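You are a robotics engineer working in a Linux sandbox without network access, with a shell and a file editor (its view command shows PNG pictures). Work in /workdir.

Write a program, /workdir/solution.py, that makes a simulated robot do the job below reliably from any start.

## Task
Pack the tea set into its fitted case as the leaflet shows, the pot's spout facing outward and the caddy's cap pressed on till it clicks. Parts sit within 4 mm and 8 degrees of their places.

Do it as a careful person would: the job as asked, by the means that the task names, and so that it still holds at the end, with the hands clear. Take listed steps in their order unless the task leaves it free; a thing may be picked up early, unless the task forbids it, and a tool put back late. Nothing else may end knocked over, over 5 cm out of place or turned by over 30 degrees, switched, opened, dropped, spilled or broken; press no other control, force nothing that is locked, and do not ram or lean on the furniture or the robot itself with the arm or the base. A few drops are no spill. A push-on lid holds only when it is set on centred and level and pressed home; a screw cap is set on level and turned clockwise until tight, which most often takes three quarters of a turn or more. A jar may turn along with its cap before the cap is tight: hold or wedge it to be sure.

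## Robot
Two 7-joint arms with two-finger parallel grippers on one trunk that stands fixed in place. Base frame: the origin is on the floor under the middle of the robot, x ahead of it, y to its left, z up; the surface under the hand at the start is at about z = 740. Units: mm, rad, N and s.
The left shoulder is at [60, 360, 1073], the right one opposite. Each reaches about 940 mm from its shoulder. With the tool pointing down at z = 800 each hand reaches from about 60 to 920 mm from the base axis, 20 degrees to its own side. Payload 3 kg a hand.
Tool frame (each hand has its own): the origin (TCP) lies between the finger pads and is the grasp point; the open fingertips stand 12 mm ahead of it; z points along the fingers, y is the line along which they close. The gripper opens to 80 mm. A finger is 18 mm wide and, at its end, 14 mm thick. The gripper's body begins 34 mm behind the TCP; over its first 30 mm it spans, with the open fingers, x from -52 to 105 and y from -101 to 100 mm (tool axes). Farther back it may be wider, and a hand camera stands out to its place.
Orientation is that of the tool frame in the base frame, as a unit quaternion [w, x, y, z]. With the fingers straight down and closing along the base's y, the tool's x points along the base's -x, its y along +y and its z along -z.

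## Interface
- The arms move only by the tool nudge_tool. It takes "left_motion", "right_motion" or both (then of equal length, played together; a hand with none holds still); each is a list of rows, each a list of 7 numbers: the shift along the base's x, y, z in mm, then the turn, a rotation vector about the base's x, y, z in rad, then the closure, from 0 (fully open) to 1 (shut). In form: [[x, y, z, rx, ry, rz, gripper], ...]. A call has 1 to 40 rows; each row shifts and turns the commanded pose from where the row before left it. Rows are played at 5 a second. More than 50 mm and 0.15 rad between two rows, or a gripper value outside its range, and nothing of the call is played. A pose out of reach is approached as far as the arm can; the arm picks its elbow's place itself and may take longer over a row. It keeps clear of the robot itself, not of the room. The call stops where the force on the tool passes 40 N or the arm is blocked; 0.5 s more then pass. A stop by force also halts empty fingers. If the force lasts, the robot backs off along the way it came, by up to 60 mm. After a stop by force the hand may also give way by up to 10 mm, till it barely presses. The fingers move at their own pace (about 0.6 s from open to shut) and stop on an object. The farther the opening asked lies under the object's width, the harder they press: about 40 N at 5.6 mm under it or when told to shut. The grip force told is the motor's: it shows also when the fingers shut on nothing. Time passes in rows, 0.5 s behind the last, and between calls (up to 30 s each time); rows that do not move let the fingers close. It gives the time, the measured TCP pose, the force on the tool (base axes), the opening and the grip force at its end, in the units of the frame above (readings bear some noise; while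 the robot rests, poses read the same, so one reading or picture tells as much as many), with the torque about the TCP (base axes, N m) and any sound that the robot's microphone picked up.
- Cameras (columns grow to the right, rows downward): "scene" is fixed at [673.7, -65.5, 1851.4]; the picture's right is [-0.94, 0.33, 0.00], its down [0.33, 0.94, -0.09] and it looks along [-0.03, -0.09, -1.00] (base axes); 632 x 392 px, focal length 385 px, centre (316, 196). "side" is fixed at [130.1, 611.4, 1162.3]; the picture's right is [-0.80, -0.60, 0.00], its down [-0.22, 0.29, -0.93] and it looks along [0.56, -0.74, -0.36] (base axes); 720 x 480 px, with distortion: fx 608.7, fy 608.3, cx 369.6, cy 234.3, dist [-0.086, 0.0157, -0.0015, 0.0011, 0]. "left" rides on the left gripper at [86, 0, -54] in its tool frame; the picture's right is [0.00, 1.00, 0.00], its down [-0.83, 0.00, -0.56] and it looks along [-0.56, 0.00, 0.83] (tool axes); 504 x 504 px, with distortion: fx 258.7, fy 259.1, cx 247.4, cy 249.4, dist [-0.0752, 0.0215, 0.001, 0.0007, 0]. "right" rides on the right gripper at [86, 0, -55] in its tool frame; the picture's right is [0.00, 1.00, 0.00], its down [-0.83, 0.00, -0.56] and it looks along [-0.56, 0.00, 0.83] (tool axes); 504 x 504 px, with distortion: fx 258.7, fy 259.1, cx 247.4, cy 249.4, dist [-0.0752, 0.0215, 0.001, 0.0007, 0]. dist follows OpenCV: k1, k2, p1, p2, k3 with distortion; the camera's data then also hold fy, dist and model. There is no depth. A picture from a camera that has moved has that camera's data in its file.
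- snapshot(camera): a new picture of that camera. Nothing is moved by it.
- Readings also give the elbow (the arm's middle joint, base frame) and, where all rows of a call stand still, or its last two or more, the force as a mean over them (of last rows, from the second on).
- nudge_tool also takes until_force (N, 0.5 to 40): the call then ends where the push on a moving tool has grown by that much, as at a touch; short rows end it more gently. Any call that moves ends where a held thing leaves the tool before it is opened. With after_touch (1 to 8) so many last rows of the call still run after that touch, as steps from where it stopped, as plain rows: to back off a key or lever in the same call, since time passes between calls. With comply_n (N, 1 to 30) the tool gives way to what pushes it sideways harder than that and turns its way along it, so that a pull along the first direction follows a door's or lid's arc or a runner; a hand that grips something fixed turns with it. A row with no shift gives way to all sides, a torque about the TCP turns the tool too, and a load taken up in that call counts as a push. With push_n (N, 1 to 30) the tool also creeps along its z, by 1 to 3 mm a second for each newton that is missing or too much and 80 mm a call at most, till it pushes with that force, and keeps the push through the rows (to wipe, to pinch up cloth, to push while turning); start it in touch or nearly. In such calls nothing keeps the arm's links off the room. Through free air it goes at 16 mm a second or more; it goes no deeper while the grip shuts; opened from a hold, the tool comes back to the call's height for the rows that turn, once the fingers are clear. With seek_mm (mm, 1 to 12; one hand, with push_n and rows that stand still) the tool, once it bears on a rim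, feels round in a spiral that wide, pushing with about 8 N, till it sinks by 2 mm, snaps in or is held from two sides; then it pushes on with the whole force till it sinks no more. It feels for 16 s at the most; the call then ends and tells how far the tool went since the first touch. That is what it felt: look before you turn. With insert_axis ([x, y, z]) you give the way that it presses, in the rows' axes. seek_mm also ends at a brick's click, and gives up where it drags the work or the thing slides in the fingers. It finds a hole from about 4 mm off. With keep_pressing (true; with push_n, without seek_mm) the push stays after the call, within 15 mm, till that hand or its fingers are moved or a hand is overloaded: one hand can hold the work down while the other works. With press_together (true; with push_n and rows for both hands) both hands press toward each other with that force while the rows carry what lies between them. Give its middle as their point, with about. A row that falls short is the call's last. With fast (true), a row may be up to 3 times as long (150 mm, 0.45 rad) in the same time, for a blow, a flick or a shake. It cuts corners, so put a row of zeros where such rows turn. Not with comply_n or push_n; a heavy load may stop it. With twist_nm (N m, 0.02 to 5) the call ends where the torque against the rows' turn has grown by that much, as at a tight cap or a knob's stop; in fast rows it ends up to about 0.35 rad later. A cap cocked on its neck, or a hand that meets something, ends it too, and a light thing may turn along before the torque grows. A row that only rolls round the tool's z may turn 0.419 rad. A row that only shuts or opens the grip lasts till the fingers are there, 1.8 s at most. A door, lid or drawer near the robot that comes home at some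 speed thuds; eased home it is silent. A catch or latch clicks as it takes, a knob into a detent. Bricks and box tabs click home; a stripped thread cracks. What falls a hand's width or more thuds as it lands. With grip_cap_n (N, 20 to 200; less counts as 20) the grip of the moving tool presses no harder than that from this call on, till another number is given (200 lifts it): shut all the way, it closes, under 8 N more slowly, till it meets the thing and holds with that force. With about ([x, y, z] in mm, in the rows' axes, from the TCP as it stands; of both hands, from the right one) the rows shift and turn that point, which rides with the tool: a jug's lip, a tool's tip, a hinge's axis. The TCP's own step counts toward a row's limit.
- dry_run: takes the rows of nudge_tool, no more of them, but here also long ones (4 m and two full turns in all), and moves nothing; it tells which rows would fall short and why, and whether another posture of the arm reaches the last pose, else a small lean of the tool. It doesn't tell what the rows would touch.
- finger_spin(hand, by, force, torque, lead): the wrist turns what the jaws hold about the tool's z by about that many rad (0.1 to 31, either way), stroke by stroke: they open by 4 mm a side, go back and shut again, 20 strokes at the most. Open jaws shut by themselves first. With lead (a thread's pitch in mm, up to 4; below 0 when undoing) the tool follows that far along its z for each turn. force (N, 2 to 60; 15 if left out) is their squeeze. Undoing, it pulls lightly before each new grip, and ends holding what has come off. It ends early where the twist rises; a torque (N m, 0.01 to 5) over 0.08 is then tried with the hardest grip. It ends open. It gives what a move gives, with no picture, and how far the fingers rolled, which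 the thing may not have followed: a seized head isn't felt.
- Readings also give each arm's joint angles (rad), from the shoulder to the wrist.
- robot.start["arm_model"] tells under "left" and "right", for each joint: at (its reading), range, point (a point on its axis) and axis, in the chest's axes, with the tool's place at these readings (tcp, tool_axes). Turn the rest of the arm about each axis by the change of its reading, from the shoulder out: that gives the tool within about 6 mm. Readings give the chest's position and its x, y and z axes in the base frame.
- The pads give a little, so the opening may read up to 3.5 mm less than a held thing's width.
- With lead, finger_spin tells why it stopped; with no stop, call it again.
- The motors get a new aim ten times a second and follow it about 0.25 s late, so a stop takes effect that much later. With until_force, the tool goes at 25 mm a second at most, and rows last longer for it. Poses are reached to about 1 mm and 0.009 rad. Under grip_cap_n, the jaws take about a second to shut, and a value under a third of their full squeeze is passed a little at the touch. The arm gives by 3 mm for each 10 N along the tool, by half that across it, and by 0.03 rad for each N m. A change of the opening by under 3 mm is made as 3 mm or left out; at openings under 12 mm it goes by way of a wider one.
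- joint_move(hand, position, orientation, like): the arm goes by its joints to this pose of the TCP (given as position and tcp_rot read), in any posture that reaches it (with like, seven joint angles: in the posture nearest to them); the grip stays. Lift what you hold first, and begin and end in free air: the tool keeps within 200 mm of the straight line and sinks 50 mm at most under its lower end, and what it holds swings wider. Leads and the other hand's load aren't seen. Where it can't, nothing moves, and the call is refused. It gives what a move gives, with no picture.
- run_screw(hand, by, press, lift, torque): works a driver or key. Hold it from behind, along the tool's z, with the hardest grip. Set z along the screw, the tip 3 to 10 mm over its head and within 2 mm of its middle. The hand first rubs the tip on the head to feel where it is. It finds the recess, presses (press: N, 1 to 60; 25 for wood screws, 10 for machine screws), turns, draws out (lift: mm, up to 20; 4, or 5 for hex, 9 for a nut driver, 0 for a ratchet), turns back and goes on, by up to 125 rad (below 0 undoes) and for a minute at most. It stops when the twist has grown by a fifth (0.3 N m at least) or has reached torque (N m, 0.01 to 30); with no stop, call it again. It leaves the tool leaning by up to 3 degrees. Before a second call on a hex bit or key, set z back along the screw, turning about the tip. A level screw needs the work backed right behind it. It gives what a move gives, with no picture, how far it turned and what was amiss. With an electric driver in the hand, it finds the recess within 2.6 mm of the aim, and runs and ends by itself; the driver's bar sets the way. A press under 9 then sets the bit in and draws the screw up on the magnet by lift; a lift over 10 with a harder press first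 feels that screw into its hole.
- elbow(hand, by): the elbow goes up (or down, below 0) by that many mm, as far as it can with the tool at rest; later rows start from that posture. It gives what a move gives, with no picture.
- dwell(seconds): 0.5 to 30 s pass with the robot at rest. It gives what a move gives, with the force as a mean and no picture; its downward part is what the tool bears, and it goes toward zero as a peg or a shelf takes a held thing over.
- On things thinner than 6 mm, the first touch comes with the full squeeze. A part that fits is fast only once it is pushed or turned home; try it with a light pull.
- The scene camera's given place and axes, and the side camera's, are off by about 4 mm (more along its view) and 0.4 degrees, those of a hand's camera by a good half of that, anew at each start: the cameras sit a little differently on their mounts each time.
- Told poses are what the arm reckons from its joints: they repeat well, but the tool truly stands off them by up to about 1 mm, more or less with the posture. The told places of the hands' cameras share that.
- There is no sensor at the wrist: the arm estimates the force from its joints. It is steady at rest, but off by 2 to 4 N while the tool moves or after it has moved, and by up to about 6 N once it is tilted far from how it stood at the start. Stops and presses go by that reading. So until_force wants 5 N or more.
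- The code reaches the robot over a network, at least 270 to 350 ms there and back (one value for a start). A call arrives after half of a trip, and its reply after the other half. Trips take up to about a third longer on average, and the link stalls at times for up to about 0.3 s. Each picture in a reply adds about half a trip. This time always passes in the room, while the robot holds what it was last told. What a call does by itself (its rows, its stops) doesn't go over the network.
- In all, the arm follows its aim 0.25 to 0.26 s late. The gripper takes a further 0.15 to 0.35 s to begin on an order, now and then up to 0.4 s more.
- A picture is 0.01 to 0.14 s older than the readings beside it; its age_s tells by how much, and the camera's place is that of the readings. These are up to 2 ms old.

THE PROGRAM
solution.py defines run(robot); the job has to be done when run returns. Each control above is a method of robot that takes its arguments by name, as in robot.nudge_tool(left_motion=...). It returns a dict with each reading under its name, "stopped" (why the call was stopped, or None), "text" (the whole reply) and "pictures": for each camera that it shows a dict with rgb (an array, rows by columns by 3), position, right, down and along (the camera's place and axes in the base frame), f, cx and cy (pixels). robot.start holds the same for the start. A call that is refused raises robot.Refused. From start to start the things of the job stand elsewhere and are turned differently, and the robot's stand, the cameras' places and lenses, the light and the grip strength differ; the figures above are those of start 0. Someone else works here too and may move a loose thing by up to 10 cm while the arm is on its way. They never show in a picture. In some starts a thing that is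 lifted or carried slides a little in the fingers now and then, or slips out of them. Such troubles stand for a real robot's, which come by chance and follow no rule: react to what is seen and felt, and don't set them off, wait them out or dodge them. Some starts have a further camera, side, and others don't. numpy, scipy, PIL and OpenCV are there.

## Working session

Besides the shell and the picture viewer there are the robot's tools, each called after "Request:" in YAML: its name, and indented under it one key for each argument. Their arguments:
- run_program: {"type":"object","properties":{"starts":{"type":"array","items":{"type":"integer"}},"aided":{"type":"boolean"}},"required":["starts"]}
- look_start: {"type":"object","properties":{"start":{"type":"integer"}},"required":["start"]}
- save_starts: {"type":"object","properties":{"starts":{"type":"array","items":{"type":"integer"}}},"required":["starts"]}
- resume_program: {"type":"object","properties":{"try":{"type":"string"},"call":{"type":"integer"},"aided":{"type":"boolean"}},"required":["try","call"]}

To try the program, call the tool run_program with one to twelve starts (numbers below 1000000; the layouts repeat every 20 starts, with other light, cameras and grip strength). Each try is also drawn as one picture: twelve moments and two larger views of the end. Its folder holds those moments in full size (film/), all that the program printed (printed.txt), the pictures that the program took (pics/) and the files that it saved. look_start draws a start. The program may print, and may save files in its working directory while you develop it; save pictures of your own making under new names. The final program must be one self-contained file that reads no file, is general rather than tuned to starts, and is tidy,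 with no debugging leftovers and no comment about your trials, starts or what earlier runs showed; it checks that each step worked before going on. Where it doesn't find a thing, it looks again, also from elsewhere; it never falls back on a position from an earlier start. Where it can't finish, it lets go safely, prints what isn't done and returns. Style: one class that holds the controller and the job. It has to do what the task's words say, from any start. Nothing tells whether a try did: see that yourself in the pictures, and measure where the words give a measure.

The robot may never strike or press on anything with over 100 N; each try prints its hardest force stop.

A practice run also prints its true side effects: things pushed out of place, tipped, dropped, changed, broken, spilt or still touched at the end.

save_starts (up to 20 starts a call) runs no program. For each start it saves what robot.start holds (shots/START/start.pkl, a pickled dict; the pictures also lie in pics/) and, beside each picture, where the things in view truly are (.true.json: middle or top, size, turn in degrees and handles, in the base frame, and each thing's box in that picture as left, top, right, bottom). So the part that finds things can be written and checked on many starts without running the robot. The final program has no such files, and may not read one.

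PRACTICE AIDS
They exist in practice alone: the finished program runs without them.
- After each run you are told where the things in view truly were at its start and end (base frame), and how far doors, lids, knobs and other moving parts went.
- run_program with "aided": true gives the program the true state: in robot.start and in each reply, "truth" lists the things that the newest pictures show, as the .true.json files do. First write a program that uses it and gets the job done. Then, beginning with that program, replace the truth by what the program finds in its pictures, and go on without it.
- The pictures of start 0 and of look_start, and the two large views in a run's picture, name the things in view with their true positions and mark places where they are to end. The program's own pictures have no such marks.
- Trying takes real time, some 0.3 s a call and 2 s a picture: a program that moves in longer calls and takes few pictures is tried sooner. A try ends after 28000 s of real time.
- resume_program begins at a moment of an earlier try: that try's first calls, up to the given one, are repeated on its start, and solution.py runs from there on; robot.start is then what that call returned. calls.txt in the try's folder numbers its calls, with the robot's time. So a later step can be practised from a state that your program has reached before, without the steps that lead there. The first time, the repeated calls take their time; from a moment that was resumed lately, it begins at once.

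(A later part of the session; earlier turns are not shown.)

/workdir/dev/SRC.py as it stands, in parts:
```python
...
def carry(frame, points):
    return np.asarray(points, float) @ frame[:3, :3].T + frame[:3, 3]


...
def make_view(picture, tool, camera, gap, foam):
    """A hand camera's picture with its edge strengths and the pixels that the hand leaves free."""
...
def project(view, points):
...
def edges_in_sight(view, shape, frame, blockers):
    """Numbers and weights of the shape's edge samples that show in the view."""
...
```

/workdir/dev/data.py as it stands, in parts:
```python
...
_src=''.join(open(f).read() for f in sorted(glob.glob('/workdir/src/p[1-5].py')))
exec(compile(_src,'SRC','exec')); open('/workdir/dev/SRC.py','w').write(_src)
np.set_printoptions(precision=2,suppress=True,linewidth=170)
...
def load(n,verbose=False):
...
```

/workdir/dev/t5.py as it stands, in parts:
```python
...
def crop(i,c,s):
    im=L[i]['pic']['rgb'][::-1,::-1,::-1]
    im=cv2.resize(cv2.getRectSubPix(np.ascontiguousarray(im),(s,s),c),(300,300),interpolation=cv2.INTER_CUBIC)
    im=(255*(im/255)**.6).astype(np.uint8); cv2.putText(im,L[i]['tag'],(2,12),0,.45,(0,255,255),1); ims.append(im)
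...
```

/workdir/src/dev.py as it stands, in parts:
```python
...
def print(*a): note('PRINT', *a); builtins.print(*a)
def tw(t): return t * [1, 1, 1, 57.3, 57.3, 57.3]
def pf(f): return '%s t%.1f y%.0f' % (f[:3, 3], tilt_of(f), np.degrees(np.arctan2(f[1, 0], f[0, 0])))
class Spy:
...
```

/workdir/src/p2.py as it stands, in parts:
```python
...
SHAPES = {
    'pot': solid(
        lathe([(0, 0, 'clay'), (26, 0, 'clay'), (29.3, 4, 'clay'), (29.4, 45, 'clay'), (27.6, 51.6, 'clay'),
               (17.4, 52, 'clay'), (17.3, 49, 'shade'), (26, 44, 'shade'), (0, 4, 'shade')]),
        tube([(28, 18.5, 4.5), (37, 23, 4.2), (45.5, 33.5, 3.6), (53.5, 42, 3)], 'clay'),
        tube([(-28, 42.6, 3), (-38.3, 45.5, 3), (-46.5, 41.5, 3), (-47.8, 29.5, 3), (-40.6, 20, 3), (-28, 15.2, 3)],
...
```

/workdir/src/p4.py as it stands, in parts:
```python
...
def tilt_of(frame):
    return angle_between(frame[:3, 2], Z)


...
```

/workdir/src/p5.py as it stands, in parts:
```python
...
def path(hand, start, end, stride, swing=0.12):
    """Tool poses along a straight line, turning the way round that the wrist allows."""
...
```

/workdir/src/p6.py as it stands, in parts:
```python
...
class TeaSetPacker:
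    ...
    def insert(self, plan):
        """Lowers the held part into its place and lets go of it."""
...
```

Request:
run_program:
  starts: [0,1,2,3,4,5,6,7,8,9]
  aided: true

```text
start 0: the program ran to its end; ended at 971 s after 513 calls; force stops 0; side effects: none; picture: runs/010_start0/film.png
truly, at the start (base frame, mm): small clay pot middle [778.0, 90.0, 775.0], turned 31.0 degrees; steel infuser middle [762.0, 208.0, 768.0], turned -157.0 degrees; clay pot lid middle [678.0, 50.0, 761.0], turned -90.0 degrees; pale green serving jug middle [765.0, -355.0, 778.0], turned -90.0 degrees; bamboo sieve middle [685.0, -525.0, 760.0], turned -90.0 degrees; blue tea caddy middle [770.0, -558.0, 779.0], turned 150.0 degrees; pale green tasting cup middle [675.0, 140.0, 767.0], turned -90.0 degrees; pale green tasting cup middle [685.0, 225.0, 767.0], turned -90.0 degrees; pale green tasting cup middle [680.0, -355.0, 767.0], turned -90.0 degrees; pale green tasting cup middle [685.0, -440.0, 767.0], turned -90.0 degrees; square bamboo saucer middle [595.0, 55.0, 753.0], turned -96.0 degrees; square bamboo saucer middle [590.0, 140.0, 753.0], turned -92.0 degrees; square bamboo saucer middle [568.0, 231.0, 753.0], turned -17.0 degrees; square bamboo saucer middle [595.0, -355.0, 753.0], turned -84.0 degrees; bamboo tongs middle [615.0, -481.0, 756.0], turned -90.0 degrees; bamboo pot brush middle [572.0, -480.0, 756.0], turned -90.0 degrees
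truly, at the end (base frame, mm): small clay pot middle [727.0, -75.0, 785.0], turned -90.0 degrees; steel infuser middle [727.0, -74.0, 800.0], turned -170.0 degrees; clay pot lid middle [727.0, -73.0, 824.0], turned -91.0 degrees; pale green serving jug middle [725.0, -178.0, 788.0], turned -91.0 degrees; bamboo sieve middle [725.0, -177.0, 815.0], turned -68.0 degrees; blue tea caddy middle [726.0, -250.0, 789.0], turned 156.0 degrees; pale green tasting cup middle [653.0, -47.0, 787.0], turned -106.0 degrees; pale green tasting cup middle [654.0, -115.0, 787.0], turned -93.0 degrees; pale green tasting cup middle [654.0, -114.0, 777.0], turned -96.0 degrees; pale green tasting cup middle [654.0, -48.0, 777.0], turned -107.0 degrees; square bamboo saucer middle [655.0, -218.0, 763.0], turned -180.0 degrees; square bamboo saucer middle [655.0, -217.0, 779.0], turned 180.0 degrees; square bamboo saucer middle [655.0, -218.0, 787.0], turned -90.0 degrees; square bamboo saucer middle [655.0, -218.0, 771.0], turned 180.0 degrees; bamboo tongs middle [615.0, -480.0, 756.0], turned -90.0 degrees; bamboo pot brush middle [572.0, -480.0, 756.0], turned -90.0 degrees
Trying again: the cup is not where it was.
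Trying again: the saucer has shifted between the fingers.
Trying again: the saucer has shifted between the fingers.
Trying again: the right hand was held up on its way.
Trying again: the right hand was held up on its way.
Trying again: the right hand was held up on its way.
Trying again: the right hand was held up on its way.
Trying again: the right hand was held up on its way.
Trying again: the right hand was held up on its way.
Trying again: the right hand was held up on its way.
Trying again: the right hand was held up on its way.
Trying again: the right hand was held up on its way.
Trying again: the right hand was held up on its way.
Not packed: tongs, brush.

start 1: the program crashed; ended at 790 s after 406 calls; force stops 0; side effects: ts cup4 is still touched; picture: runs/010_start1/film.png
truly, at the start (base frame, mm): small clay pot middle [660.0, 295.0, 775.0], turned -82.0 degrees; steel infuser middle [692.0, 448.0, 768.0], turned -95.0 degrees; clay pot lid middle [578.0, 250.0, 761.0], turned -90.0 degrees; pale green serving jug middle [665.0, -155.0, 778.0], turned -90.0 degrees; bamboo sieve middle [580.0, -364.0, 760.0], turned 3.0 degrees; blue tea caddy middle [662.0, -349.0, 779.0], turned 147.0 degrees; pale green tasting cup middle [575.0, 340.0, 767.0], turned -90.0 degrees; pale green tasting cup middle [610.0, 421.0, 767.0], turned -176.0 degrees; pale green tasting cup middle [580.0, -155.0, 767.0], turned -90.0 degrees; pale green tasting cup middle [585.0, -240.0, 767.0], turned -90.0 degrees; square bamboo saucer middle [495.0, 255.0, 753.0], turned -96.0 degrees; square bamboo saucer middle [490.0, 340.0, 753.0], turned -92.0 degrees; square bamboo saucer middle [497.0, 449.0, 753.0], turned -166.0 degrees; square bamboo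 saucer middle [495.0, -155.0, 753.0], turned -84.0 degrees; bamboo tongs middle [367.0, -333.0, 747.0], turned -107.0 degrees; bamboo pot brush middle [472.0, -280.0, 756.0], turned -90.0 degrees
truly, at the end (base frame, mm): small clay pot middle [625.0, 124.0, 785.0], turned -90.0 degrees; steel infuser middle [625.0, 123.0, 800.0], turned -96.0 degrees; clay pot lid middle [626.0, 123.0, 824.0], turned -92.0 degrees; pale green serving jug middle [625.0, 23.0, 788.0], turned -91.0 degrees; bamboo sieve middle [626.0, 23.0, 815.0], turned -1.0 degrees; blue tea caddy middle [626.0, -50.0, 789.0], turned 152.0 degrees; pale green tasting cup middle [554.0, 151.0, 777.0], turned -96.0 degrees; pale green tasting cup middle [554.0, 151.0, 787.0], turned -176.0 degrees; pale green tasting cup middle [554.0, 87.0, 777.0], turned -86.0 degrees; pale green tasting cup middle [365.0, 74.0, 893.0], turned -98.0 degrees; square bamboo saucer middle [495.0, 255.0, 753.0], turned -96.0 degrees; square bamboo saucer middle [490.0, 340.0, 753.0], turned -92.0 degrees; square bamboo saucer middle [497.0, 449.0, 753.0], turned -166.0 degrees; square bamboo saucer middle [495.0, -155.0, 753.0], turned -84.0 degrees; bamboo tongs middle [367.0, -333.0, 747.0], turned -107.0 degrees; bamboo pot brush middle [472.0, -280.0, 756.0], turned -90.0 degrees
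Trying again: the caddy is not where it was.
Trying again: the right hand was held up on its way.
Trying again: the right hand was held up on its way.
Trying again: the right hand was held up on its way.
Trying again: the right hand was held up on its way.
Trying again: the right hand was held up on its way.
Trying again: the right hand was held up on its way.
Trying again: the right hand was held up on its way.
Trying again: the right hand was held up on its way.
Trying again: the right hand was held up on its way.
Trying again: the right hand was held up on its way.
Traceback (most recent call last):
  File "solution.py", line 1646, in run
    TeaSetPacker(Spy(robot)).run()
    ~~~~~~~~~~~~~~~~~~~~~~~~~~~~^^
  File "solution.py", line 1582, in run
    self.free_the_hands()
    ~~~~~~~~~~~~~~~~~~~^^
  File "solution.py", line 1557, in free_the_hands
    return self.set_down(plan.goal, plan.place)
           ~~~~~~~~~~~~~^^^^^^^^^^^^^^^^^^^^^^^
  File "solution.py", line 1433, in set_down
    self.travel(hand, raised(place, 20))
    ~~~~~~~~~~~^^^^^^^^^^^^^^^^^^^^^^^^^
  File "solution.py", line 1128, in travel
    raise RuntimeError(f'the {hand} hand was held up on its way')
RuntimeError: the right hand was held up on its way

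start 2: the program ran to its end; ended at 1194 s after 591 calls; force stops 0; side effects: none; picture: runs/010_start2/film.png
truly, at the start (base frame, mm): small clay pot middle [660.0, 245.0, 775.0], turned -82.0 degrees; steel infuser middle [709.0, 369.0, 768.0], turned -139.0 degrees; clay pot lid middle [578.0, 200.0, 761.0], turned -90.0 degrees; pale green serving jug middle [683.0, -223.0, 778.0], turned 92.0 degrees; bamboo sieve middle [585.0, -375.0, 760.0], turned -90.0 degrees; blue tea caddy middle [671.0, -412.0, 779.0], turned -108.0 degrees; pale green tasting cup middle [575.0, 290.0, 767.0], turned -90.0 degrees; pale green tasting cup middle [583.0, 393.0, 767.0], turned 119.0 degrees; pale green tasting cup middle [580.0, -205.0, 767.0], turned -90.0 degrees; pale green tasting cup middle [585.0, -290.0, 767.0], turned -90.0 degrees; square bamboo saucer middle [495.0, 205.0, 753.0], turned -96.0 degrees; square bamboo saucer middle [490.0, 290.0, 753.0], turned -92.0 degrees; square bamboo saucer middle [378.0, 400.0, 744.0], turned 3.0 degrees; square bamboo saucer middle [495.0, -205.0, 753.0], turned -84.0 degrees; bamboo tongs middle [371.0, -355.0, 747.0], turned -79.0 degrees; bamboo pot brush middle [472.0, -330.0, 756.0], turned -90.0 degrees
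truly, at the end (base frame, mm): small clay pot middle [627.0, 74.0, 785.0], turned -91.0 degrees; steel infuser middle [626.0, 74.0, 800.0], turned -161.0 degrees; clay pot lid middle [627.0, 73.0, 824.0], turned -92.0 degrees; pale green serving jug middle [626.0, -27.0, 788.0], turned -89.0 degrees; bamboo sieve middle [625.0, -27.0, 815.0], turned -84.0 degrees; blue tea caddy middle [627.0, -100.0, 789.0], turned -109.0 degrees; pale green tasting cup middle [555.0, 102.0, 777.0], turned -91.0 degrees; pale green tasting cup middle [556.0, 102.0, 787.0], turned 109.0 degrees; pale green tasting cup middle [554.0, 37.0, 777.0], turned -92.0 degrees; pale green tasting cup middle [554.0, 37.0, 787.0], turned -83.0 degrees; square bamboo saucer middle [515.0, 35.0, 800.0], turned -51.0 degrees; square bamboo saucer middle [555.0, -67.0, 763.0], turned -90.0 degrees; square bamboo saucer middle [555.0, -69.0, 779.0], turned 0.0 degrees; square bamboo saucer middle [555.0, -68.0, 771.0], turned 180.0 degrees; bamboo tongs middle [371.0, -355.0, 747.0], turned -79.0 degrees; bamboo pot brush middle [472.0, -330.0, 756.0], turned -90.0 degrees
Trying again: the cup is not where it was.
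Trying again: the cup has shifted between the fingers.
Trying again: the right hand was held up on its way.
Trying again: the saucer slipped out of the fingers.
Trying again: no way was found to move the saucer.
Trying again: no way was found to move the saucer.
Trying again: no way was found to move the saucer.
Trying again: no way was found to move the saucer.
Trying again: no way was found to move the saucer.
Trying again: no way was found to move the saucer.
Trying again: no way was found to move the saucer.
Trying again: no way was found to move the saucer.
Trying again: no way was found to move the saucer.
Trying again: no way was found to move the saucer.
Not packed: saucer, tongs, brush.

start 3: the program ran to its end; ended at 784 s after 392 calls; force stops 0; side effects: none; picture: runs/010_start3/film.png
truly, at the start (base frame, mm): small clay pot middle [660.0, 195.0, 775.0], turned -82.0 degrees; steel infuser middle [670.0, 325.0, 768.0], turned -90.0 degrees; clay pot lid middle [578.0, 150.0, 761.0], turned -90.0 degrees; pale green serving jug middle [665.0, -255.0, 778.0], turned -90.0 degrees; bamboo sieve middle [652.0, -446.0, 760.0], turned -92.0 degrees; blue tea caddy middle [468.0, -379.0, 779.0], turned -103.0 degrees; pale green tasting cup middle [575.0, 240.0, 767.0], turned -90.0 degrees; pale green tasting cup middle [612.0, 339.0, 767.0], turned 92.0 degrees; pale green tasting cup middle [580.0, -255.0, 767.0], turned -90.0 degrees; pale green tasting cup middle [585.0, -340.0, 767.0], turned -90.0 degrees; square bamboo saucer middle [495.0, 155.0, 753.0], turned -96.0 degrees; square bamboo saucer middle [490.0, 240.0, 753.0], turned -92.0 degrees; square bamboo saucer middle [341.0, 346.0, 744.0], turned 78.0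 degrees; square bamboo saucer middle [495.0, -255.0, 753.0], turned -84.0 degrees; bamboo tongs middle [520.0, -527.0, 747.0], turned -15.0 degrees; bamboo pot brush middle [531.0, -380.0, 756.0], turned -93.0 degrees
truly, at the end (base frame, mm): small clay pot middle [624.0, 25.0, 785.0], turned -91.0 degrees; steel infuser middle [624.0, 26.0, 800.0], turned -146.0 degrees; clay pot lid middle [624.0, 26.0, 824.0], turned -91.0 degrees; pale green serving jug middle [626.0, -77.0, 788.0], turned -92.0 degrees; bamboo sieve middle [618.0, -79.0, 824.0], turned -16.0 degrees; blue tea caddy middle [626.0, -149.0, 789.0], turned -115.0 degrees; pale green tasting cup middle [554.0, 52.0, 777.0], turned -99.0 degrees; pale green tasting cup middle [553.0, 53.0, 787.0], turned 80.0 degrees; pale green tasting cup middle [555.0, -13.0, 777.0], turned -86.0 degrees; pale green tasting cup middle [556.0, -13.0, 787.0], turned -73.0 degrees; square bamboo saucer middle [495.0, 155.0, 753.0], turned -96.0 degrees; square bamboo saucer middle [490.0, 240.0, 753.0], turned -92.0 degrees; square bamboo saucer middle [341.0, 346.0, 744.0], turned 78.0 degrees; square bamboo saucer middle [495.0, -255.0, 753.0], turned -84.0 degrees; bamboo tongs middle [520.0, -527.0, 747.0], turned -15.0 degrees; bamboo pot brush middle [531.0, -380.0, 756.0], turned -93.0 degrees
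Trying again: the jug is not where it was.
Trying again: the right hand was held up on its way.
Trying again: the right hand was held up on its way.
Trying again: the right hand was held up on its way.
Trying again: the right hand was held up on its way.
Trying again: the right hand was held up on its way.
Trying again: the right hand was held up on its way.
Trying again: the right hand was held up on its way.
Trying again: the right hand was held up on its way.
Trying again: the right hand was held up on its way.
Trying again: the right hand was held up on its way.
Not packed: saucer, saucer, saucer, saucer, tongs, brush.

start 4: the program ran to its end; ended at 370 s after 192 calls; force stops 0; side effects: none; picture: runs/010_start4/film.png
truly, at the start (base frame, mm): small clay pot middle [710.0, 145.0, 775.0], turned -82.0 degrees; steel infuser middle [739.0, 292.0, 768.0], turned 103.0 degrees; clay pot lid middle [628.0, 100.0, 761.0], turned -90.0 degrees; pale green serving jug middle [715.0, -305.0, 778.0], turned -90.0 degrees; bamboo sieve middle [635.0, -475.0, 760.0], turned -90.0 degrees; blue tea caddy middle [716.0, -538.0, 775.0], turned -72.0 degrees; pale green tasting cup middle [625.0, 190.0, 767.0], turned -90.0 degrees; pale green tasting cup middle [635.0, 313.0, 767.0], turned 111.0 degrees; pale green tasting cup middle [630.0, -305.0, 767.0], turned -90.0 degrees; pale green tasting cup middle [580.0, -376.0, 767.0], turned 177.0 degrees; square bamboo saucer middle [545.0, 105.0, 753.0], turned -96.0 degrees; square bamboo saucer middle [349.0, 259.0, 744.0], turned 166.0 degrees; square bamboo saucer middle [545.0, 275.0, 753.0], turned -88.0 degrees; square bamboo saucer middle [545.0, -305.0, 753.0], turned -84.0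 degrees; bamboo tongs middle [595.0, -602.0, 747.0], turned 142.0 degrees; bamboo pot brush middle [522.0, -430.0, 756.0], turned -90.0 degrees
truly, at the end (base frame, mm): small clay pot middle [674.0, -26.0, 785.0], turned 90.0 degrees; steel infuser middle [739.0, 292.0, 768.0], turned 103.0 degrees; clay pot lid middle [628.0, 100.0, 761.0], turned -90.0 degrees; pale green serving jug middle [674.0, -127.0, 788.0], turned -90.0 degrees; bamboo sieve middle [631.0, -481.0, 760.0], turned -86.0 degrees; blue tea caddy middle [675.0, -201.0, 789.0], turned -72.0 degrees; pale green tasting cup middle [625.0, 190.0, 767.0], turned -90.0 degrees; pale green tasting cup middle [635.0, 313.0, 767.0], turned 111.0 degrees; pale green tasting cup middle [630.0, -305.0, 767.0], turned -90.0 degrees; pale green tasting cup middle [580.0, -376.0, 767.0], turned 176.0 degrees; square bamboo saucer middle [545.0, 105.0, 753.0], turned -96.0 degrees; square bamboo saucer middle [349.0, 259.0, 744.0], turned 166.0 degrees; square bamboo saucer middle [545.0, 275.0, 753.0], turned -88.0 degrees; square bamboo saucer middle [545.0, -305.0, 753.0], turned -84.0 degrees; bamboo tongs middle [595.0, -602.0, 747.0], turned 142.0 degrees; bamboo pot brush middle [522.0, -430.0, 756.0], turned -90.0 degrees
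Trying again: the caddy slipped out of the fingers.
Trying again: no way was found to move the sieve.
Trying again: no way was found to move the sieve.
Trying again: no way was found to move the sieve.
Trying again: no way was found to move the sieve.
Trying again: no way was found to move the sieve.
Trying again: no way was found to move the sieve.
Trying again: no way was found to move the sieve.
Trying again: no way was found to move the sieve.
Trying again: no way was found to move the sieve.
Trying again: no way was found to move the sieve.
Not packed: sieve, infuser, lid, cap, cup, cup, cup, cup, saucer, saucer, saucer, saucer, tongs, brush.

start 5: the program ran to its end; ended at 518 s after 255 calls; force stops 0; side effects: none; picture: runs/010_start5/film.png
truly, at the start (base frame, mm): small clay pot middle [681.0, 255.0, 775.0], turned -158.0 degrees; steel infuser middle [677.0, 342.0, 768.0], turned -116.0 degrees; clay pot lid middle [578.0, 200.0, 761.0], turned -90.0 degrees; pale green serving jug middle [665.0, -205.0, 778.0], turned -90.0 degrees; bamboo sieve middle [576.0, -432.0, 756.0], turned -51.0 degrees; blue tea caddy middle [727.0, -423.0, 775.0], turned 134.0 degrees; pale green tasting cup middle [575.0, 290.0, 767.0], turned -90.0 degrees; pale green tasting cup middle [584.0, 416.0, 767.0], turned 37.0 degrees; pale green tasting cup middle [580.0, -205.0, 767.0], turned -90.0 degrees; pale green tasting cup middle [585.0, -290.0, 767.0], turned -90.0 degrees; square bamboo saucer middle [495.0, 205.0, 753.0], turned -96.0 degrees; square bamboo saucer middle [336.0, 380.0, 744.0], turned 145.0 degrees; square bamboo saucer middle [495.0, 375.0, 753.0], turned -88.0 degrees; square bamboo saucer middle [495.0, -205.0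, 753.0], turned -84.0 degrees; bamboo tongs middle [515.0, -331.0, 756.0], turned -90.0 degrees; bamboo pot brush middle [472.0, -330.0, 756.0], turned -90.0 degrees
truly, at the end (base frame, mm): small clay pot middle [681.0, 255.0, 775.0], turned -157.0 degrees; steel infuser middle [677.0, 342.0, 768.0], turned -116.0 degrees; clay pot lid middle [578.0, 200.0, 761.0], turned -90.0 degrees; pale green serving jug middle [625.0, -27.0, 788.0], turned -91.0 degrees; bamboo sieve middle [576.0, -432.0, 756.0], turned -51.0 degrees; blue tea caddy middle [625.0, -100.0, 789.0], turned -167.0 degrees; pale green tasting cup middle [575.0, 290.0, 767.0], turned -90.0 degrees; pale green tasting cup middle [584.0, 416.0, 767.0], turned 37.0 degrees; pale green tasting cup middle [580.0, -205.0, 767.0], turned -90.0 degrees; pale green tasting cup middle [585.0, -290.0, 767.0], turned -90.0 degrees; square bamboo saucer middle [495.0, 205.0, 753.0], turned -96.0 degrees; square bamboo saucer middle [336.0, 380.0, 744.0], turned 145.0 degrees; square bamboo saucer middle [495.0, 375.0, 753.0], turned -88.0 degrees; square bamboo saucer middle [495.0, -205.0, 753.0], turned -84.0 degrees; bamboo tongs middle [515.0, -330.0, 756.0], turned -90.0 degrees; bamboo pot brush middle [472.0, -330.0, 756.0], turned -90.0 degrees
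Trying again: the lid is not where it was.
Trying again: the pot is not where it was.
Trying again: the pot is not where it was.
Trying again: the pot is not where it was.
Trying again: the pot is not where it was.
Trying again: the saucer is not where it was.
Trying again: the lid is not where it was.
Trying again: the lid is not where it was.
Trying again: the pot is not where it was.
Trying again: the pot is not where it was.
Not packed: pot, sieve, infuser, lid, cap, cup, cup, cup, cup, saucer, saucer, saucer, saucer, tongs, brush.

start 6: the program crashed; ended at 445 s after 236 calls; force stops 0; side effects: ts infuser is still touched; picture: runs/010_start6/film.png
truly, at the start (base frame, mm): small clay pot middle [680.0, 178.0, 775.0], turned -25.0 degrees; steel infuser middle [743.0, 282.0, 759.0], turned -123.0 degrees; clay pot lid middle [578.0, 100.0, 761.0], turned -90.0 degrees; pale green serving jug middle [665.0, -305.0, 778.0], turned -90.0 degrees; bamboo sieve middle [606.0, -509.0, 760.0], turned -95.0 degrees; blue tea caddy middle [682.0, -510.0, 779.0], turned -161.0 degrees; pale green tasting cup middle [575.0, 190.0, 767.0], turned -90.0 degrees; pale green tasting cup middle [598.0, 355.0, 759.0], turned 169.0 degrees; pale green tasting cup middle [580.0, -305.0, 767.0], turned -90.0 degrees; pale green tasting cup middle [585.0, -390.0, 767.0], turned -90.0 degrees; square bamboo saucer middle [495.0, 105.0, 753.0], turned -96.0 degrees; square bamboo saucer middle [334.0, 291.0, 744.0], turned 57.0 degrees; square bamboo saucer middle [501.0, 290.0, 753.0], turned -6.0 degrees; square bamboo saucer middle [495.0, -305.0, 753.0], turned -84.0 degrees; bamboo tongs middle [515.0, -431.0, 756.0], turned -90.0 degrees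; bamboo pot brush middle [472.0, -430.0, 756.0], turned -90.0 degrees
truly, at the end (base frame, mm): small clay pot middle [625.0, -26.0, 785.0], turned -92.0 degrees; steel infuser middle [361.0, -13.0, 902.0], turned -121.0 degrees; clay pot lid middle [578.0, 100.0, 761.0], turned -90.0 degrees; pale green serving jug middle [625.0, -127.0, 788.0], turned -90.0 degrees; bamboo sieve middle [626.0, -127.0, 815.0], turned -99.0 degrees; blue tea caddy middle [625.0, -201.0, 789.0], turned -153.0 degrees; pale green tasting cup middle [575.0, 190.0, 767.0], turned -90.0 degrees; pale green tasting cup middle [598.0, 355.0, 759.0], turned 169.0 degrees; pale green tasting cup middle [580.0, -305.0, 767.0], turned -90.0 degrees; pale green tasting cup middle [585.0, -390.0, 767.0], turned -90.0 degrees; square bamboo saucer middle [495.0, 105.0, 753.0], turned -96.0 degrees; square bamboo saucer middle [334.0, 291.0, 744.0], turned 57.0 degrees; square bamboo saucer middle [501.0, 290.0, 753.0], turned -6.0 degrees; square bamboo saucer middle [495.0, -305.0, 753.0], turned -84.0 degrees; bamboo tongs middle [515.0, -430.0, 756.0], turned -90.0 degrees; bamboo pot brush middle [472.0, -430.0, 756.0], turned -90.0 degrees
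Trying again: the infuser has shifted between the fingers.
Trying again: the infuser has shifted between the fingers.
Trying again: the infuser has shifted between the fingers.
Trying again: the left hand was held up on its way.
Trying again: the left hand was held up on its way.
Trying again: the left hand was held up on its way.
Trying again: the left hand was held up on its way.
Trying again: the left hand was held up on its way.
Trying again: the left hand was held up on its way.
Trying again: the left hand was held up on its way.
Traceback (most recent call last):
  File "solution.py", line 1646, in run
    TeaSetPacker(Spy(robot)).run()
    ~~~~~~~~~~~~~~~~~~~~~~~~~~~~^^
  File "solution.py", line 1582, in run
    self.free_the_hands()
    ~~~~~~~~~~~~~~~~~~~^^
  File "solution.py", line 1557, in free_the_hands
    return self.set_down(plan.goal, plan.place)
           ~~~~~~~~~~~~~^^^^^^^^^^^^^^^^^^^^^^^
  File "solution.py", line 1433, in set_down
    self.travel(hand, raised(place, 20))
    ~~~~~~~~~~~^^^^^^^^^^^^^^^^^^^^^^^^^
  File "solution.py", line 1128, in travel
    raise RuntimeError(f'the {hand} hand was held up on its way')
RuntimeError: the left hand was held up on its way

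start 7: the program ran to its end; ended at 1186 s after 613 calls; force stops 0; side effects: none; picture: runs/010_start7/film.png
truly, at the start (base frame, mm): small clay pot middle [678.0, 174.0, 775.0], turned 81.0 degrees; steel infuser middle [682.0, 405.0, 759.0], turned 10.0 degrees; clay pot lid middle [578.0, 150.0, 761.0], turned -90.0 degrees; pale green serving jug middle [665.0, -255.0, 778.0], turned -90.0 degrees; bamboo sieve middle [585.0, -425.0, 760.0], turned -90.0 degrees; blue tea caddy middle [670.0, -425.0, 779.0], turned -90.0 degrees; pale green tasting cup middle [575.0, 240.0, 767.0], turned -90.0 degrees; pale green tasting cup middle [585.0, 325.0, 767.0], turned -90.0 degrees; pale green tasting cup middle [580.0, -255.0, 767.0], turned -90.0 degrees; pale green tasting cup middle [585.0, -340.0, 767.0], turned -90.0 degrees; square bamboo saucer middle [495.0, 155.0, 753.0], turned -96.0 degrees; square bamboo saucer middle [490.0, 240.0, 753.0], turned -92.0 degrees; square bamboo saucer middle [469.0, 348.0, 753.0], turned 137.0 degrees; square bamboo saucer middle [495.0, -255.0, 753.0], turned -84.0 degrees; bamboo tongs middle [515.0, -381.0, 756.0], turned -90.0 degrees; bamboo pot brush middle [472.0, -380.0, 756.0], turned -90.0 degrees
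truly, at the end (base frame, mm): small clay pot middle [626.0, 24.0, 785.0], turned -91.0 degrees; steel infuser middle [627.0, 25.0, 800.0], turned 39.0 degrees; clay pot lid middle [628.0, 24.0, 824.0], turned -93.0 degrees; pale green serving jug middle [626.0, -77.0, 788.0], turned -92.0 degrees; bamboo sieve middle [626.0, -77.0, 815.0], turned -82.0 degrees; blue tea caddy middle [627.0, -150.0, 789.0], turned -80.0 degrees; pale green tasting cup middle [556.0, 53.0, 777.0], turned -97.0 degrees; pale green tasting cup middle [556.0, 53.0, 787.0], turned -103.0 degrees; pale green tasting cup middle [555.0, -13.0, 777.0], turned -73.0 degrees; pale green tasting cup middle [555.0, -13.0, 787.0], turned -92.0 degrees; square bamboo saucer middle [554.0, -117.0, 763.0], turned -180.0 degrees; square bamboo saucer middle [554.0, -117.0, 779.0], turned -90.0 degrees; square bamboo saucer middle [554.0, -118.0, 771.0], turned 180.0 degrees; square bamboo saucer middle [555.0, -117.0, 787.0], turned 180.0 degrees; bamboo tongs middle [497.0, 18.0, 782.0], turned -90.0 degrees; bamboo pot brush middle [497.0, -121.0, 782.0], turned -90.0 degrees
Trying again: the saucer slipped out of the fingers.
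Trying again: the tongs slipped out of the fingers.
The tea set is packed.

start 8: the program crashed; ended at 858 s after 445 calls; force stops 0; side effects: none; picture: runs/010_start8/film.png
truly, at the start (base frame, mm): small clay pot middle [750.0, 253.0, 775.0], turned 69.0 degrees; steel infuser middle [734.0, 387.0, 768.0], turned 124.0 degrees; clay pot lid middle [628.0, 200.0, 761.0], turned -90.0 degrees; pale green serving jug middle [715.0, -205.0, 778.0], turned -90.0 degrees; bamboo sieve middle [635.0, -375.0, 760.0], turned -90.0 degrees; blue tea caddy middle [740.0, -391.0, 779.0], turned -69.0 degrees; pale green tasting cup middle [625.0, 290.0, 767.0], turned -90.0 degrees; pale green tasting cup middle [635.0, 375.0, 767.0], turned -90.0 degrees; pale green tasting cup middle [630.0, -205.0, 767.0], turned -90.0 degrees; pale green tasting cup middle [635.0, -290.0, 767.0], turned -90.0 degrees; square bamboo saucer middle [545.0, 205.0, 753.0], turned -96.0 degrees; square bamboo saucer middle [540.0, 290.0, 753.0], turned -92.0 degrees; square bamboo saucer middle [511.0, 391.0, 753.0], turned -104.0 degrees; square bamboo saucer middle [545.0, -205.0, 753.0], turned -84.0 degrees; bamboo tongs middle [561.0, -451.0, 753.0], turned 94.0 degrees; bamboo pot brush middle [522.0, -330.0, 756.0], turned -90.0 degrees
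truly, at the end (base frame, mm): small clay pot middle [676.0, 73.0, 785.0], turned -89.0 degrees; steel infuser middle [676.0, 74.0, 800.0], turned 117.0 degrees; clay pot lid middle [677.0, 74.0, 824.0], turned -91.0 degrees; pale green serving jug middle [675.0, -27.0, 788.0], turned -92.0 degrees; bamboo sieve middle [674.0, -28.0, 815.0], turned -87.0 degrees; blue tea caddy middle [675.0, -100.0, 789.0], turned -56.0 degrees; pale green tasting cup middle [604.0, 102.0, 777.0], turned -94.0 degrees; pale green tasting cup middle [605.0, 103.0, 787.0], turned -89.0 degrees; pale green tasting cup middle [605.0, 37.0, 777.0], turned -91.0 degrees; pale green tasting cup middle [604.0, 37.0, 787.0], turned -91.0 degrees; square bamboo saucer middle [545.0, 205.0, 753.0], turned -96.0 degrees; square bamboo saucer middle [540.0, 290.0, 753.0], turned -92.0 degrees; square bamboo saucer middle [511.0, 391.0, 753.0], turned -104.0 degrees; square bamboo saucer middle [604.0, -68.0, 763.0], turned -180.0 degrees; bamboo tongs middle [561.0, -451.0, 753.0], turned 93.0 degrees; bamboo pot brush middle [522.0, -330.0, 756.0], turned -90.0 degrees
Trying again: the caddy is not where it was.
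Trying again: the left hand was held up on its way.
Trying again: the left hand was held up on its way.
Trying again: the left hand was held up on its way.
Trying again: the left hand was held up on its way.
Trying again: the left hand was held up on its way.
Trying again: the left hand was held up on its way.
Trying again: the left hand was held up on its way.
Trying again: the left hand was held up on its way.
Trying again: the left hand was held up on its way.
Trying again: the left hand was held up on its way.
Trying again: the left hand was held up on its way.
Traceback (most recent call last):
  File "solution.py", line 1646, in run
    TeaSetPacker(Spy(robot)).run()
    ~~~~~~~~~~~~~~~~~~~~~~~~~~~~^^
  File "solution.py", line 1584, in run
    self.park(hand)
    ~~~~~~~~~^^^^^^
  File "solution.py", line 1143, in park
    self.travel(hand, parking)
    ~~~~~~~~~~~^^^^^^^^^^^^^^^
  File "solution.py", line 1128, in travel
    raise RuntimeError(f'the {hand} hand was held up on its way')
RuntimeError: the left hand was held up on its way

start 9: the program crashed; ended at 833 s after 424 calls; force stops 0; side effects: none; picture: runs/010_start9/film.png
truly, at the start (base frame, mm): small clay pot middle [769.0, 127.0, 775.0], turned 179.0 degrees; steel infuser middle [805.0, 219.0, 768.0], turned -18.0 degrees; clay pot lid middle [678.0, 50.0, 761.0], turned -90.0 degrees; pale green serving jug middle [765.0, -355.0, 778.0], turned -90.0 degrees; bamboo sieve middle [706.0, -529.0, 760.0], turned -91.0 degrees; blue tea caddy middle [790.0, -587.0, 775.0], turned -30.0 degrees; pale green tasting cup middle [675.0, 140.0, 767.0], turned -90.0 degrees; pale green tasting cup middle [731.0, 226.0, 767.0], turned -173.0 degrees; pale green tasting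 cup middle [680.0, -355.0, 767.0], turned -90.0 degrees; pale green tasting cup middle [685.0, -440.0, 767.0], turned -90.0 degrees; square bamboo saucer middle [595.0, 55.0, 753.0], turned -96.0 degrees; square bamboo saucer middle [590.0, 140.0, 753.0], turned -92.0 degrees; square bamboo saucer middle [573.0, 265.0, 753.0], turned -38.0 degrees; square bamboo saucer middle [595.0, -355.0, 753.0], turned -84.0 degrees; bamboo tongs middle [490.0, -560.0, 747.0], turned 148.0 degrees; bamboo pot brush middle [572.0, -480.0, 756.0], turned -90.0 degrees
truly, at the end (base frame, mm): small clay pot middle [725.0, -74.0, 785.0], turned -90.0 degrees; steel infuser middle [725.0, -73.0, 800.0], turned -58.0 degrees; clay pot lid middle [725.0, -73.0, 824.0], turned -92.0 degrees; pale green serving jug middle [725.0, -177.0, 788.0], turned -91.0 degrees; bamboo sieve middle [829.0, -250.0, 755.0], turned 50.0 degrees; blue tea caddy middle [725.0, -249.0, 789.0], turned -23.0 degrees; pale green tasting cup middle [653.0, -48.0, 787.0], turned -106.0 degrees; pale green tasting cup middle [654.0, -115.0, 787.0], turned -174.0 degrees; pale green tasting cup middle [654.0, -114.0, 777.0], turned -84.0 degrees; pale green tasting cup middle [654.0, -48.0, 777.0], turned -94.0 degrees; square bamboo saucer middle [717.0, -423.0, 753.0], turned 180.0 degrees; square bamboo saucer middle [590.0, 140.0, 753.0], turned -92.0 degrees; square bamboo saucer middle [573.0, 265.0, 753.0], turned -38.0 degrees; square bamboo saucer middle [595.0, -355.0, 753.0], turned -84.0 degrees; bamboo tongs middle [490.0, -560.0, 747.0], turned 148.0 degrees; bamboo pot brush middle [572.0, -480.0, 756.0], turned -90.0 degrees
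Trying again: the lid is not where it was.
Trying again: the saucer has slid too far to be put in.
Trying again: the right hand was held up on its way.
Trying again: the right hand was held up on its way.
Trying again: the right hand was held up on its way.
Trying again: the right hand was held up on its way.
Trying again: the right hand was held up on its way.
Trying again: the right hand was held up on its way.
Trying again: the right hand was held up on its way.
Trying again: the right hand was held up on its way.
Trying again: the right hand was held up on its way.
Traceback (most recent call last):
  File "solution.py", line 1646, in run
    TeaSetPacker(Spy(robot)).run()
    ~~~~~~~~~~~~~~~~~~~~~~~~~~~~^^
  File "solution.py", line 1584, in run
    self.park(hand)
    ~~~~~~~~~^^^^^^
  File "solution.py", line 1143, in park
    self.travel(hand, parking)
    ~~~~~~~~~~~^^^^^^^^^^^^^^^
  File "solution.py", line 1128, in travel
    raise RuntimeError(f'the {hand} hand was held up on its way')
RuntimeError: the right hand was held up on its way
```

```bash
cd /workdir; for s in 0 1 2 3 6 8 9; do echo "== $s"; grep -v "study\|  case\|  load\|force on the tool changed" runs/010_start$s/log.txt | grep -B3 -A2 -m1 "held up" | cut -c1-290; done
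```

```text
== 0
 932.5 PACKED 15 saucer [-19.1 -67.8  -4.2] t0.1 y-0 | truth d[-0.1  0.4 -2.7] t0 y-90.0 cpu 96
 932.5 plan 15 tongs right direct c6.7 pitch 0 deep 0 open 30 head 90 90 call 489
 939.0 plan 15 tongs right direct c6.6 pitch 0 deep 0 open 30 head 90 90 call 493
 942.7 PRINT Trying again: the right hand was held up on its way.
 942.7 plan 15 tongs right direct c6.6 pitch 0 deep 0 open 30 head 90 90 call 495
 945.8 PRINT Trying again: the right hand was held up on its way.
== 1
 700.7   inplace #100 9 True True e0.76 c0.82 s0.72 mm284 [-20.6 100.9 -17.3] t0.7 y-15
 700.7 PACKED 10 cup [-20.6 100.9 -17.3] t0.7 y-15 | truth d[-1.3 -0.1  1.3] t0 y-176.0 cpu 87
 708.1 plan 10 cup right direct c2.4 pitch 0 deep 0 open 66 head 70 75 call 362
 712.5 PRINT Trying again: the right hand was held up on its way.
 712.5 plan 10 cup right direct c2.4 pitch 0 deep 0 open 66 head 70 75 call 364
 718.0 plan 10 cup right direct c2.4 pitch 0 deep 0 open 66 head 72 75 call 367
== 2
 817.4 PACKED 11 cup [-21.   36.5 -17.5] t0.5 y0 | truth d[-0.4 -0.3  1.4] t0 y-83.0 cpu 106
 817.4 plan 11 saucer right direct c7.7 pitch 0 deep 0 open 66 head 96 -0 call 389
 824.3 plan 11 saucer right direct c7.8 pitch 0 deep 0 open 66 head 96 -0 call 393
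 832.0 PRINT Trying again: the right hand was held up on its way.
 838.2 plan 11 saucer left direct c7.7 pitch 0 deep 0 open 66 head -2 -0 call 397
 844.9 plan 11 saucer left direct c7.8 pitch 0 deep 0 open 66 head -2 -0 call 401
== 3
 746.8   inplace #99 10 True True e0.71 c0.88 s0.68 mm296 [-18.5  36.1 -16.4] t0.1 y-45
 746.8 PACKED 11 cup [-18.5  36.1 -16.4] t0.1 y-45 | truth d[-0.6 -0.8  0.1] t0 y-73.0 cpu 91
 746.8 plan 11 saucer right direct c7.6 pitch 0 deep 0 open 66 head 84 0 call 371
 753.0 PRINT Trying again: the right hand was held up on its way.
 753.0 plan 11 saucer right direct c7.6 pitch 0 deep 0 open 66 head 84 0 call 374
 755.9 PRINT Trying again: the right hand was held up on its way.
== 6
 380.0 PRINT Trying again: the infuser has shifted between the fingers.
 380.0 plan 4 infuser left RELAY [399.9 170.3 741.6] c9.4 pitch 62 deep 4 open 57 head -176 -135 call 200
 384.1 plan 4 infuser left RELAY [399.9 170.3 741.6] c9.5 pitch 62 deep 4 open 57 head -179 -135 call 203
 412.4 PRINT Trying again: the left hand was held up on its way.
 419.0 PRINT Trying again: the left hand was held up on its way.
 423.1 PRINT Trying again: the left hand was held up on its way.
== 8
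 716.7   release [ 0.3  0.  -0.5 -0.1 -0.1 -0.3] [-0.8, 0.3, 6.9] call 367
 724.1   inplace #103 9 True True e0.71 c0.88 s0.67 mm283 [-19.2 102.3 -17.5] t1.3 y-1
 724.1 PACKED 10 cup [-19.2 102.3 -17.5] t1.3 y-1 | truth d[-1.1 -1.3  2.3] t0 y-89.0 cpu 88
 731.0 PRINT Trying again: the left hand was held up on its way.
 731.0 plan 10 cup right direct c2.5 pitch 0 deep 0 open 66 head 66 60 call 374
 737.5 plan 10 cup right direct c2.5 pitch 0 deep 0 open 66 head 61 60 call 377
== 9
 795.0   release [  63.2 -204.9   -9.9    0.5   -0.7   -0. ] [-0.8, 0.5, 4.6] call 399
 800.5 plan 11 saucer right direct c7.6 pitch 0 deep 0 open 66 head 0 0 call 403
 803.6 plan 11 saucer right direct c7.4 pitch 0 deep 0 open 66 head -0 0 call 406
 806.5 PRINT Trying again: the right hand was held up on its way.
 806.5 plan 11 saucer right direct c7.4 pitch 0 deep 0 open 66 head -0 0 call 408
 809.5 PRINT Trying again: the right hand was held up on its way.
```

```bash
cd /workdir && cat dev/data.py; cat > dev/rl.py <<'E'
import sys, pickle; sys.path.insert(0, '/workdir/dev')
import numpy as np, cv2
src = ''.join(open(f'/workdir/src/p{i}.py').read() for i in range(1, 6))
exec(src)
np.set_printoptions(precision=1, suppress=True, linewidth=200)
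def shots(run): return pickle.load(open(f'/workdir/runs/{run}/shots.pkl', 'rb'))
def V(s):
    pic = {**s['pic'], 'rgb': cv2.imdecode(s['pic']['rgb'], 1)}
    v = make_view(pic, s['tool'], s['camera'], s['gap'], s['foam']); v.raw = pic['rgb']; return v
def B(s): return Record(**s['bench'])
def P(s): return [Record(kind=k, frame=f) for k, f in s['parts']]
def pf(f): return '%s t%.1f y%.0f' % (f[:3, 3], tilt_of(f), np.degrees(np.arctan2(f[1, 0], f[0, 0])))
def draw(s, extra=(), known=True, zoom=1, crop=None, gain=1.0):
    v = V(s); img = cv2.resize(np.clip(v.raw[..., ::-1] * gain, 0, 255).astype(np.uint8), None, fx=zoom, fy=zoom, interpolation=cv2.INTER_CUBIC)
    items = [(SHAPES[k], f, (0, 255, 0)) for k, f in s['parts']] if known else []
    if known and s['load']: items.append((SHAPES[s['load'][0]], s['tool'] @ s['load'][1], (255, 255, 0)))
    items += [(SHAPES[k] if isinstance(k, str) else k, f, (255, 0, 255)) for k, f in extra]
    for sh, f, c in items:
        n, w = edges_in_sight(v, sh, f, ())
        for p in project(v, carry(f, sh.points[n])): cv2.circle(img, tuple(np.rint((p + .5) * zoom - .5).astype(int).tolist()), 0 if zoom < 2 else 1, c, -1)
    if crop is not None:
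        c = np.rint(project(v, np.array(crop[0], float)) * zoom).astype(int); h = int(crop[1] * zoom)
        img = cv2.copyMakeBorder(img, h, h, h, h, 0); c = np.clip(c, 0, 504 * zoom).astype(int); img = img[c[1]:c[1] + 2 * h, c[0]:c[0] + 2 * h]
    return img
def mosaic(imgs, cols=3, name='a', labels=None):
    imgs = [i.copy() for i in imgs]
    for i, l in zip(imgs, labels or []): cv2.putText(i, str(l), (4, 16), 0, 0.55, (0, 255, 255), 2)
    while len(imgs) % cols: imgs.append(imgs[0] * 0)
    cv2.imwrite(f'/workdir/view/{name}.jpg', np.vstack([np.hstack(imgs[i:i + cols]) for i in range(0, len(imgs), cols)]), [1, 88])
def track(S, name):
    last = None
    for i, s in enumerate(S):
        T = [(t['centre'], t['tilt']) for t in s['truth'] or [] if t['name'].endswith(name)]
        if T and T != last: print('  #%d t%.0f call %d' % (i, s['t'], s['call']), T); last = T
E
python3 - <<'E'
exec(open('/workdir/dev/rl.py').read())
for r in ('010_start3','010_start9'):
    print(r); track(shots(r),'sieve')
E
grep -v "study\|  case" runs/010_start3/log.txt | sed -n '/plan 3/,/plan 7/p' | cut -c1-170 | grep -v "load\|stop"
```

```text
import sys,pickle,glob,json,time
_src=''.join(open(f).read() for f in sorted(glob.glob('/workdir/src/p[1-5].py')))
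exec(compile(_src,'SRC','exec')); open('/workdir/dev/SRC.py','w').write(_src)
np.set_printoptions(precision=2,suppress=True,linewidth=170)
NAME={'pot':'pot','infuser':'infuser','lid':'lid','jug':'jug','sieve':'sieve','caddy':'caddy','cup':'cup','saucer':'saucer','tongs':'tongs','brush':'brush'}
def toolof(r,h):
    q=r[h+'_tcp_rot']; return pose(r[h+'_position'],Rotation.from_quat(q[1:]+q[:1]).as_matrix())
def load(n,verbose=False):
    L=pickle.load(open(glob.glob(f'/workdir/runs/006_start{n}/log.pkl')[0],'rb')); S=L.pop()['start']
    truth={}
    for l in L:
        for t in l['snap']['truth']: truth[(t['name'],tuple(t['centre']))]=t
    truth=list(truth.values())
    lid=[t for t in truth if 'lid' in t['name']][0]['centre']; case0=pose([lid[0]-4.8,lid[1]-200,787])
    out=Record(truth=truth,views=[],L=L,S=S)
    for h in ('right','left'):
        mount=inverse(toolof(S,h))@camera_pose(S['pictures'][h])
        mk=lambda l,corr: make_view(l['pic'],camera_pose(l['pic'])@inverse(mount),camera_pose(l['pic'])@corr,80,USUAL_FOAM)
        case,corr=calibrate([mk(l,pose()) for l in L if l['cam']==h and l['tag']=='case'],case0)
        if verbose: print(n,h,twist_between(case0,case)*[1,1,1,57,57,57],twist_between(pose(),corr)*[1,1,1,57,57,57],mount[:3,3],(mount@corr)[:3,3])
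        for l in L:
            if l['cam']==h:
                v=mk(l,corr); v.tag=l['tag']; v.hand=h; out.views.append(v)
    out.case=case
    return out
STARTS=[24,25,26,27,28,29,30,34]
def show(v,items,scale=2):
    im=cv2.resize(v.rgb[:,:,::-1],None,fx=scale,fy=scale,interpolation=cv2.INTER_CUBIC); im=(255*(im.clip(0,255)/255)**.65).astype(np.uint8)
    c,_=cv2.findContours(cv2.resize(v.free,None,fx=scale,fy=scale,interpolation=0),cv2.RETR_LIST,cv2.CHAIN_APPROX_SIMPLE); cv2.drawContours(im,c,-1,(255,255,0),1)
    for k,(shape,T) in enumerate(items):
        i,w=edges_in_sight(v,shape,T,items[:k]+items[k+1:])
        for u in project(v,carry(T,shape.points[i])): cv2.circle(im,tuple((((u+.5)*scale-.5)*16).round().astype(int).tolist()),12,(255,0,255),-1,cv2.LINE_AA,4)
    return im[::-1,::-1].copy()
def mosaic(ims,n,path='/workdir/view/a.jpg'):
    ims=list(ims); ims+=[ims[0]*0]*(-len(ims)%n)
    cv2.imwrite(path,np.vstack([np.hstack(ims[i:i+n]) for i in range(0,len(ims),n)]),[1,90])
def cached(n):
    import os
    f=f'/workdir/dev/cache{n}.pkl'
    if not os.path.exists(f):
        d=load(n); pickle.dump(Record(truth=d.truth,case=d.case,v=[(l['pic'],l['tag'],l['cam']) for h in('right','left') for l in d.L if l['cam']==h],cams=[(v.tool,v.camera) for v in d.views]),open(f,'wb'))
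    c=pickle.load(open(f,'rb')); views=[]
    for (pic,tag,h),(tool,cam) in zip(c.v,c.cams):
        v=make_view(pic,tool,cam,80,USUAL_FOAM); v.tag=tag; v.hand=h; views.append(v)
    for h in('right','left'):
        f=np.median(np.vstack([tints_of(v,CASE,c.case,(),200)[0]+v.foam for v in views if v.hand==h and v.tag=='case']),0)
        for v in views:
            if v.hand==h: v.foam=np.float32(f)
    return Record(truth=c.truth,case=c.case,views=views)
def truth_parts(d):
    out=[]
    for t in d.truth:
        k=t['name'].split()[-1]
        if t['tilt']>2: continue
        yaw=t['yaw']+(180 if k=='pot' else 0)
        out.append((k,pose([*t['centre'][:2],t['foot_top_z'][0]],turn(Z,yaw))))
    return out

ALL=['caddy','jug','pot','sieve','infuser','lid','cap']+['cup']*4+['saucer']*4+['tongs','brush']
def spots_of(case):
    g=np.array(list(product(np.arange(-300,240,TILE),np.arange(-580,581,TILE),[0.])))
    g[:,2]=np.where(depth_in(CASE_OUTLINE,g)>0,0,np.where(depth_in(TRAY_OUTLINE+(6.5,0),g)>0,-38,-47))
    return carry(case,g[depth_in(CASE_OUTLINE,g)<0])
010_start3
  #0 t7 call 4 [([652.0, -446.0, 760.0], 0)]
  #55 t335 call 173 [([624.0, -76.0, 836.0], 0)]
  #56 t337 call 175 [([626.0, -77.0, 833.0], 0)]
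  #57 t350 call 182 [([626.0, -77.0, 815.0], 0)]
  #73 t482 call 249 [([626.0, -78.0, 815.0], 0)]
  #75 t510 call 266 [([618.0, -79.0, 824.0], 32)]
010_start9
  #0 t8 call 4 [([706.0, -529.0, 760.0], 0)]
  #47 t300 call 157 [([726.0, -179.0, 842.0], 0)]
  #48 t302 call 159 [([725.0, -177.0, 833.0], 0)]
  #49 t315 call 166 [([725.0, -177.0, 815.0], 0)]
  #72 t517 call 270 [([829.0, -250.0, 756.0], 19)]
  #76 t560 call 286 [([829.0, -250.0, 755.0], 18)]
  #89 t672 call 338 [([829.0, -250.0, 755.0], 17)]
 302.6 plan 3 sieve right direct c2.3 pitch 0 deep 4 open 70 head 59 60 call 158
 309.7 plan 3 sieve right direct c2.3 pitch 0 deep 4 open 70 head 57 60 call 162
 342.4   release [ 0.5  0.1 -0.2  0.1 -0.   0.4] [-1.0, 0.1, 0.0] call 177
 349.8   inplace #57 3 True True e0.82 c0.92 s0.79 mm384 [ 52.8 -27.8  18.8] t0.7 y-0
 349.8 PACKED 4 sieve [ 52.8 -27.8  18.8] t0.7 y-0 | truth d[ 0.5 -0.8  0.8] t0 y-86.0 cpu 43
 356.6 plan 4 infuser left direct c3.6 pitch 0 deep 0 open 57 head -38 -90 call 184
 360.5 plan 4 infuser left direct c3.6 pitch 0 deep 0 open 57 head -38 -90 call 187
 395.0   release [ 0.3 -0.  -0.4 -0.3 -0.2  0.7] [-1.9, 1.8, 0.0] call 202
 402.5   inplace #63 4 True True e0.86 c0.86 s0.81 mm225 [50.6 76.  -5. ] t0.1 y-45
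 402.5 PACKED 5 infuser [50.6 76.  -5. ] t0.1 y-45 | truth d[-0.4  1.   1.1] t0 y-146.0 cpu 48
 402.5 plan 5 lid left direct c1.7 pitch 0 deep 0 open 29 head -76 -75 call 208
 409.2 plan 5 lid left direct c1.7 pitch 0 deep 0 open 29 head -75 -75 call 212
 439.7   release [ 0.7  0.3 -0.3 -0.2 -0.2 -0.1] [0.2, 1.8, -0.3] call 227
 446.8   inplace #69 5 True True e0.83 c0.73 s0.76 mm193 [51.  75.8 25.9] t0.2 y0
 446.8 PACKED 6 lid [51.  75.8 25.9] t0.2 y0 | truth d[0.1 0.9 0.7] t0 y-91.0 cpu 51
 452.3 plan 6 cap right direct c4.5 pitch 0 deep 0 open 61 head 44 90 call 234
 459.2 plan 6 cap right direct c4.4 pitch 0 deep 0 open 61 head 44 90 call 238
 502.9   release [-0.7  0.2  1.1  0.  -0.   1.1] [-0.5, -0.6, 3.6] call 261
 510.2   inplace #75 6 True False e0.71 c0.96 s0.66 mm183 [  52.2 -101.2   22.4] t2.6 y45
 510.2 PACKED 7 cap [  52.2 -101.2   22.4] t2.6 y45  cpu 53
 527.0 plan 7 cup left direct c3.3 pitch 0 deep 0 open 66 head -74 -75 call 268
```

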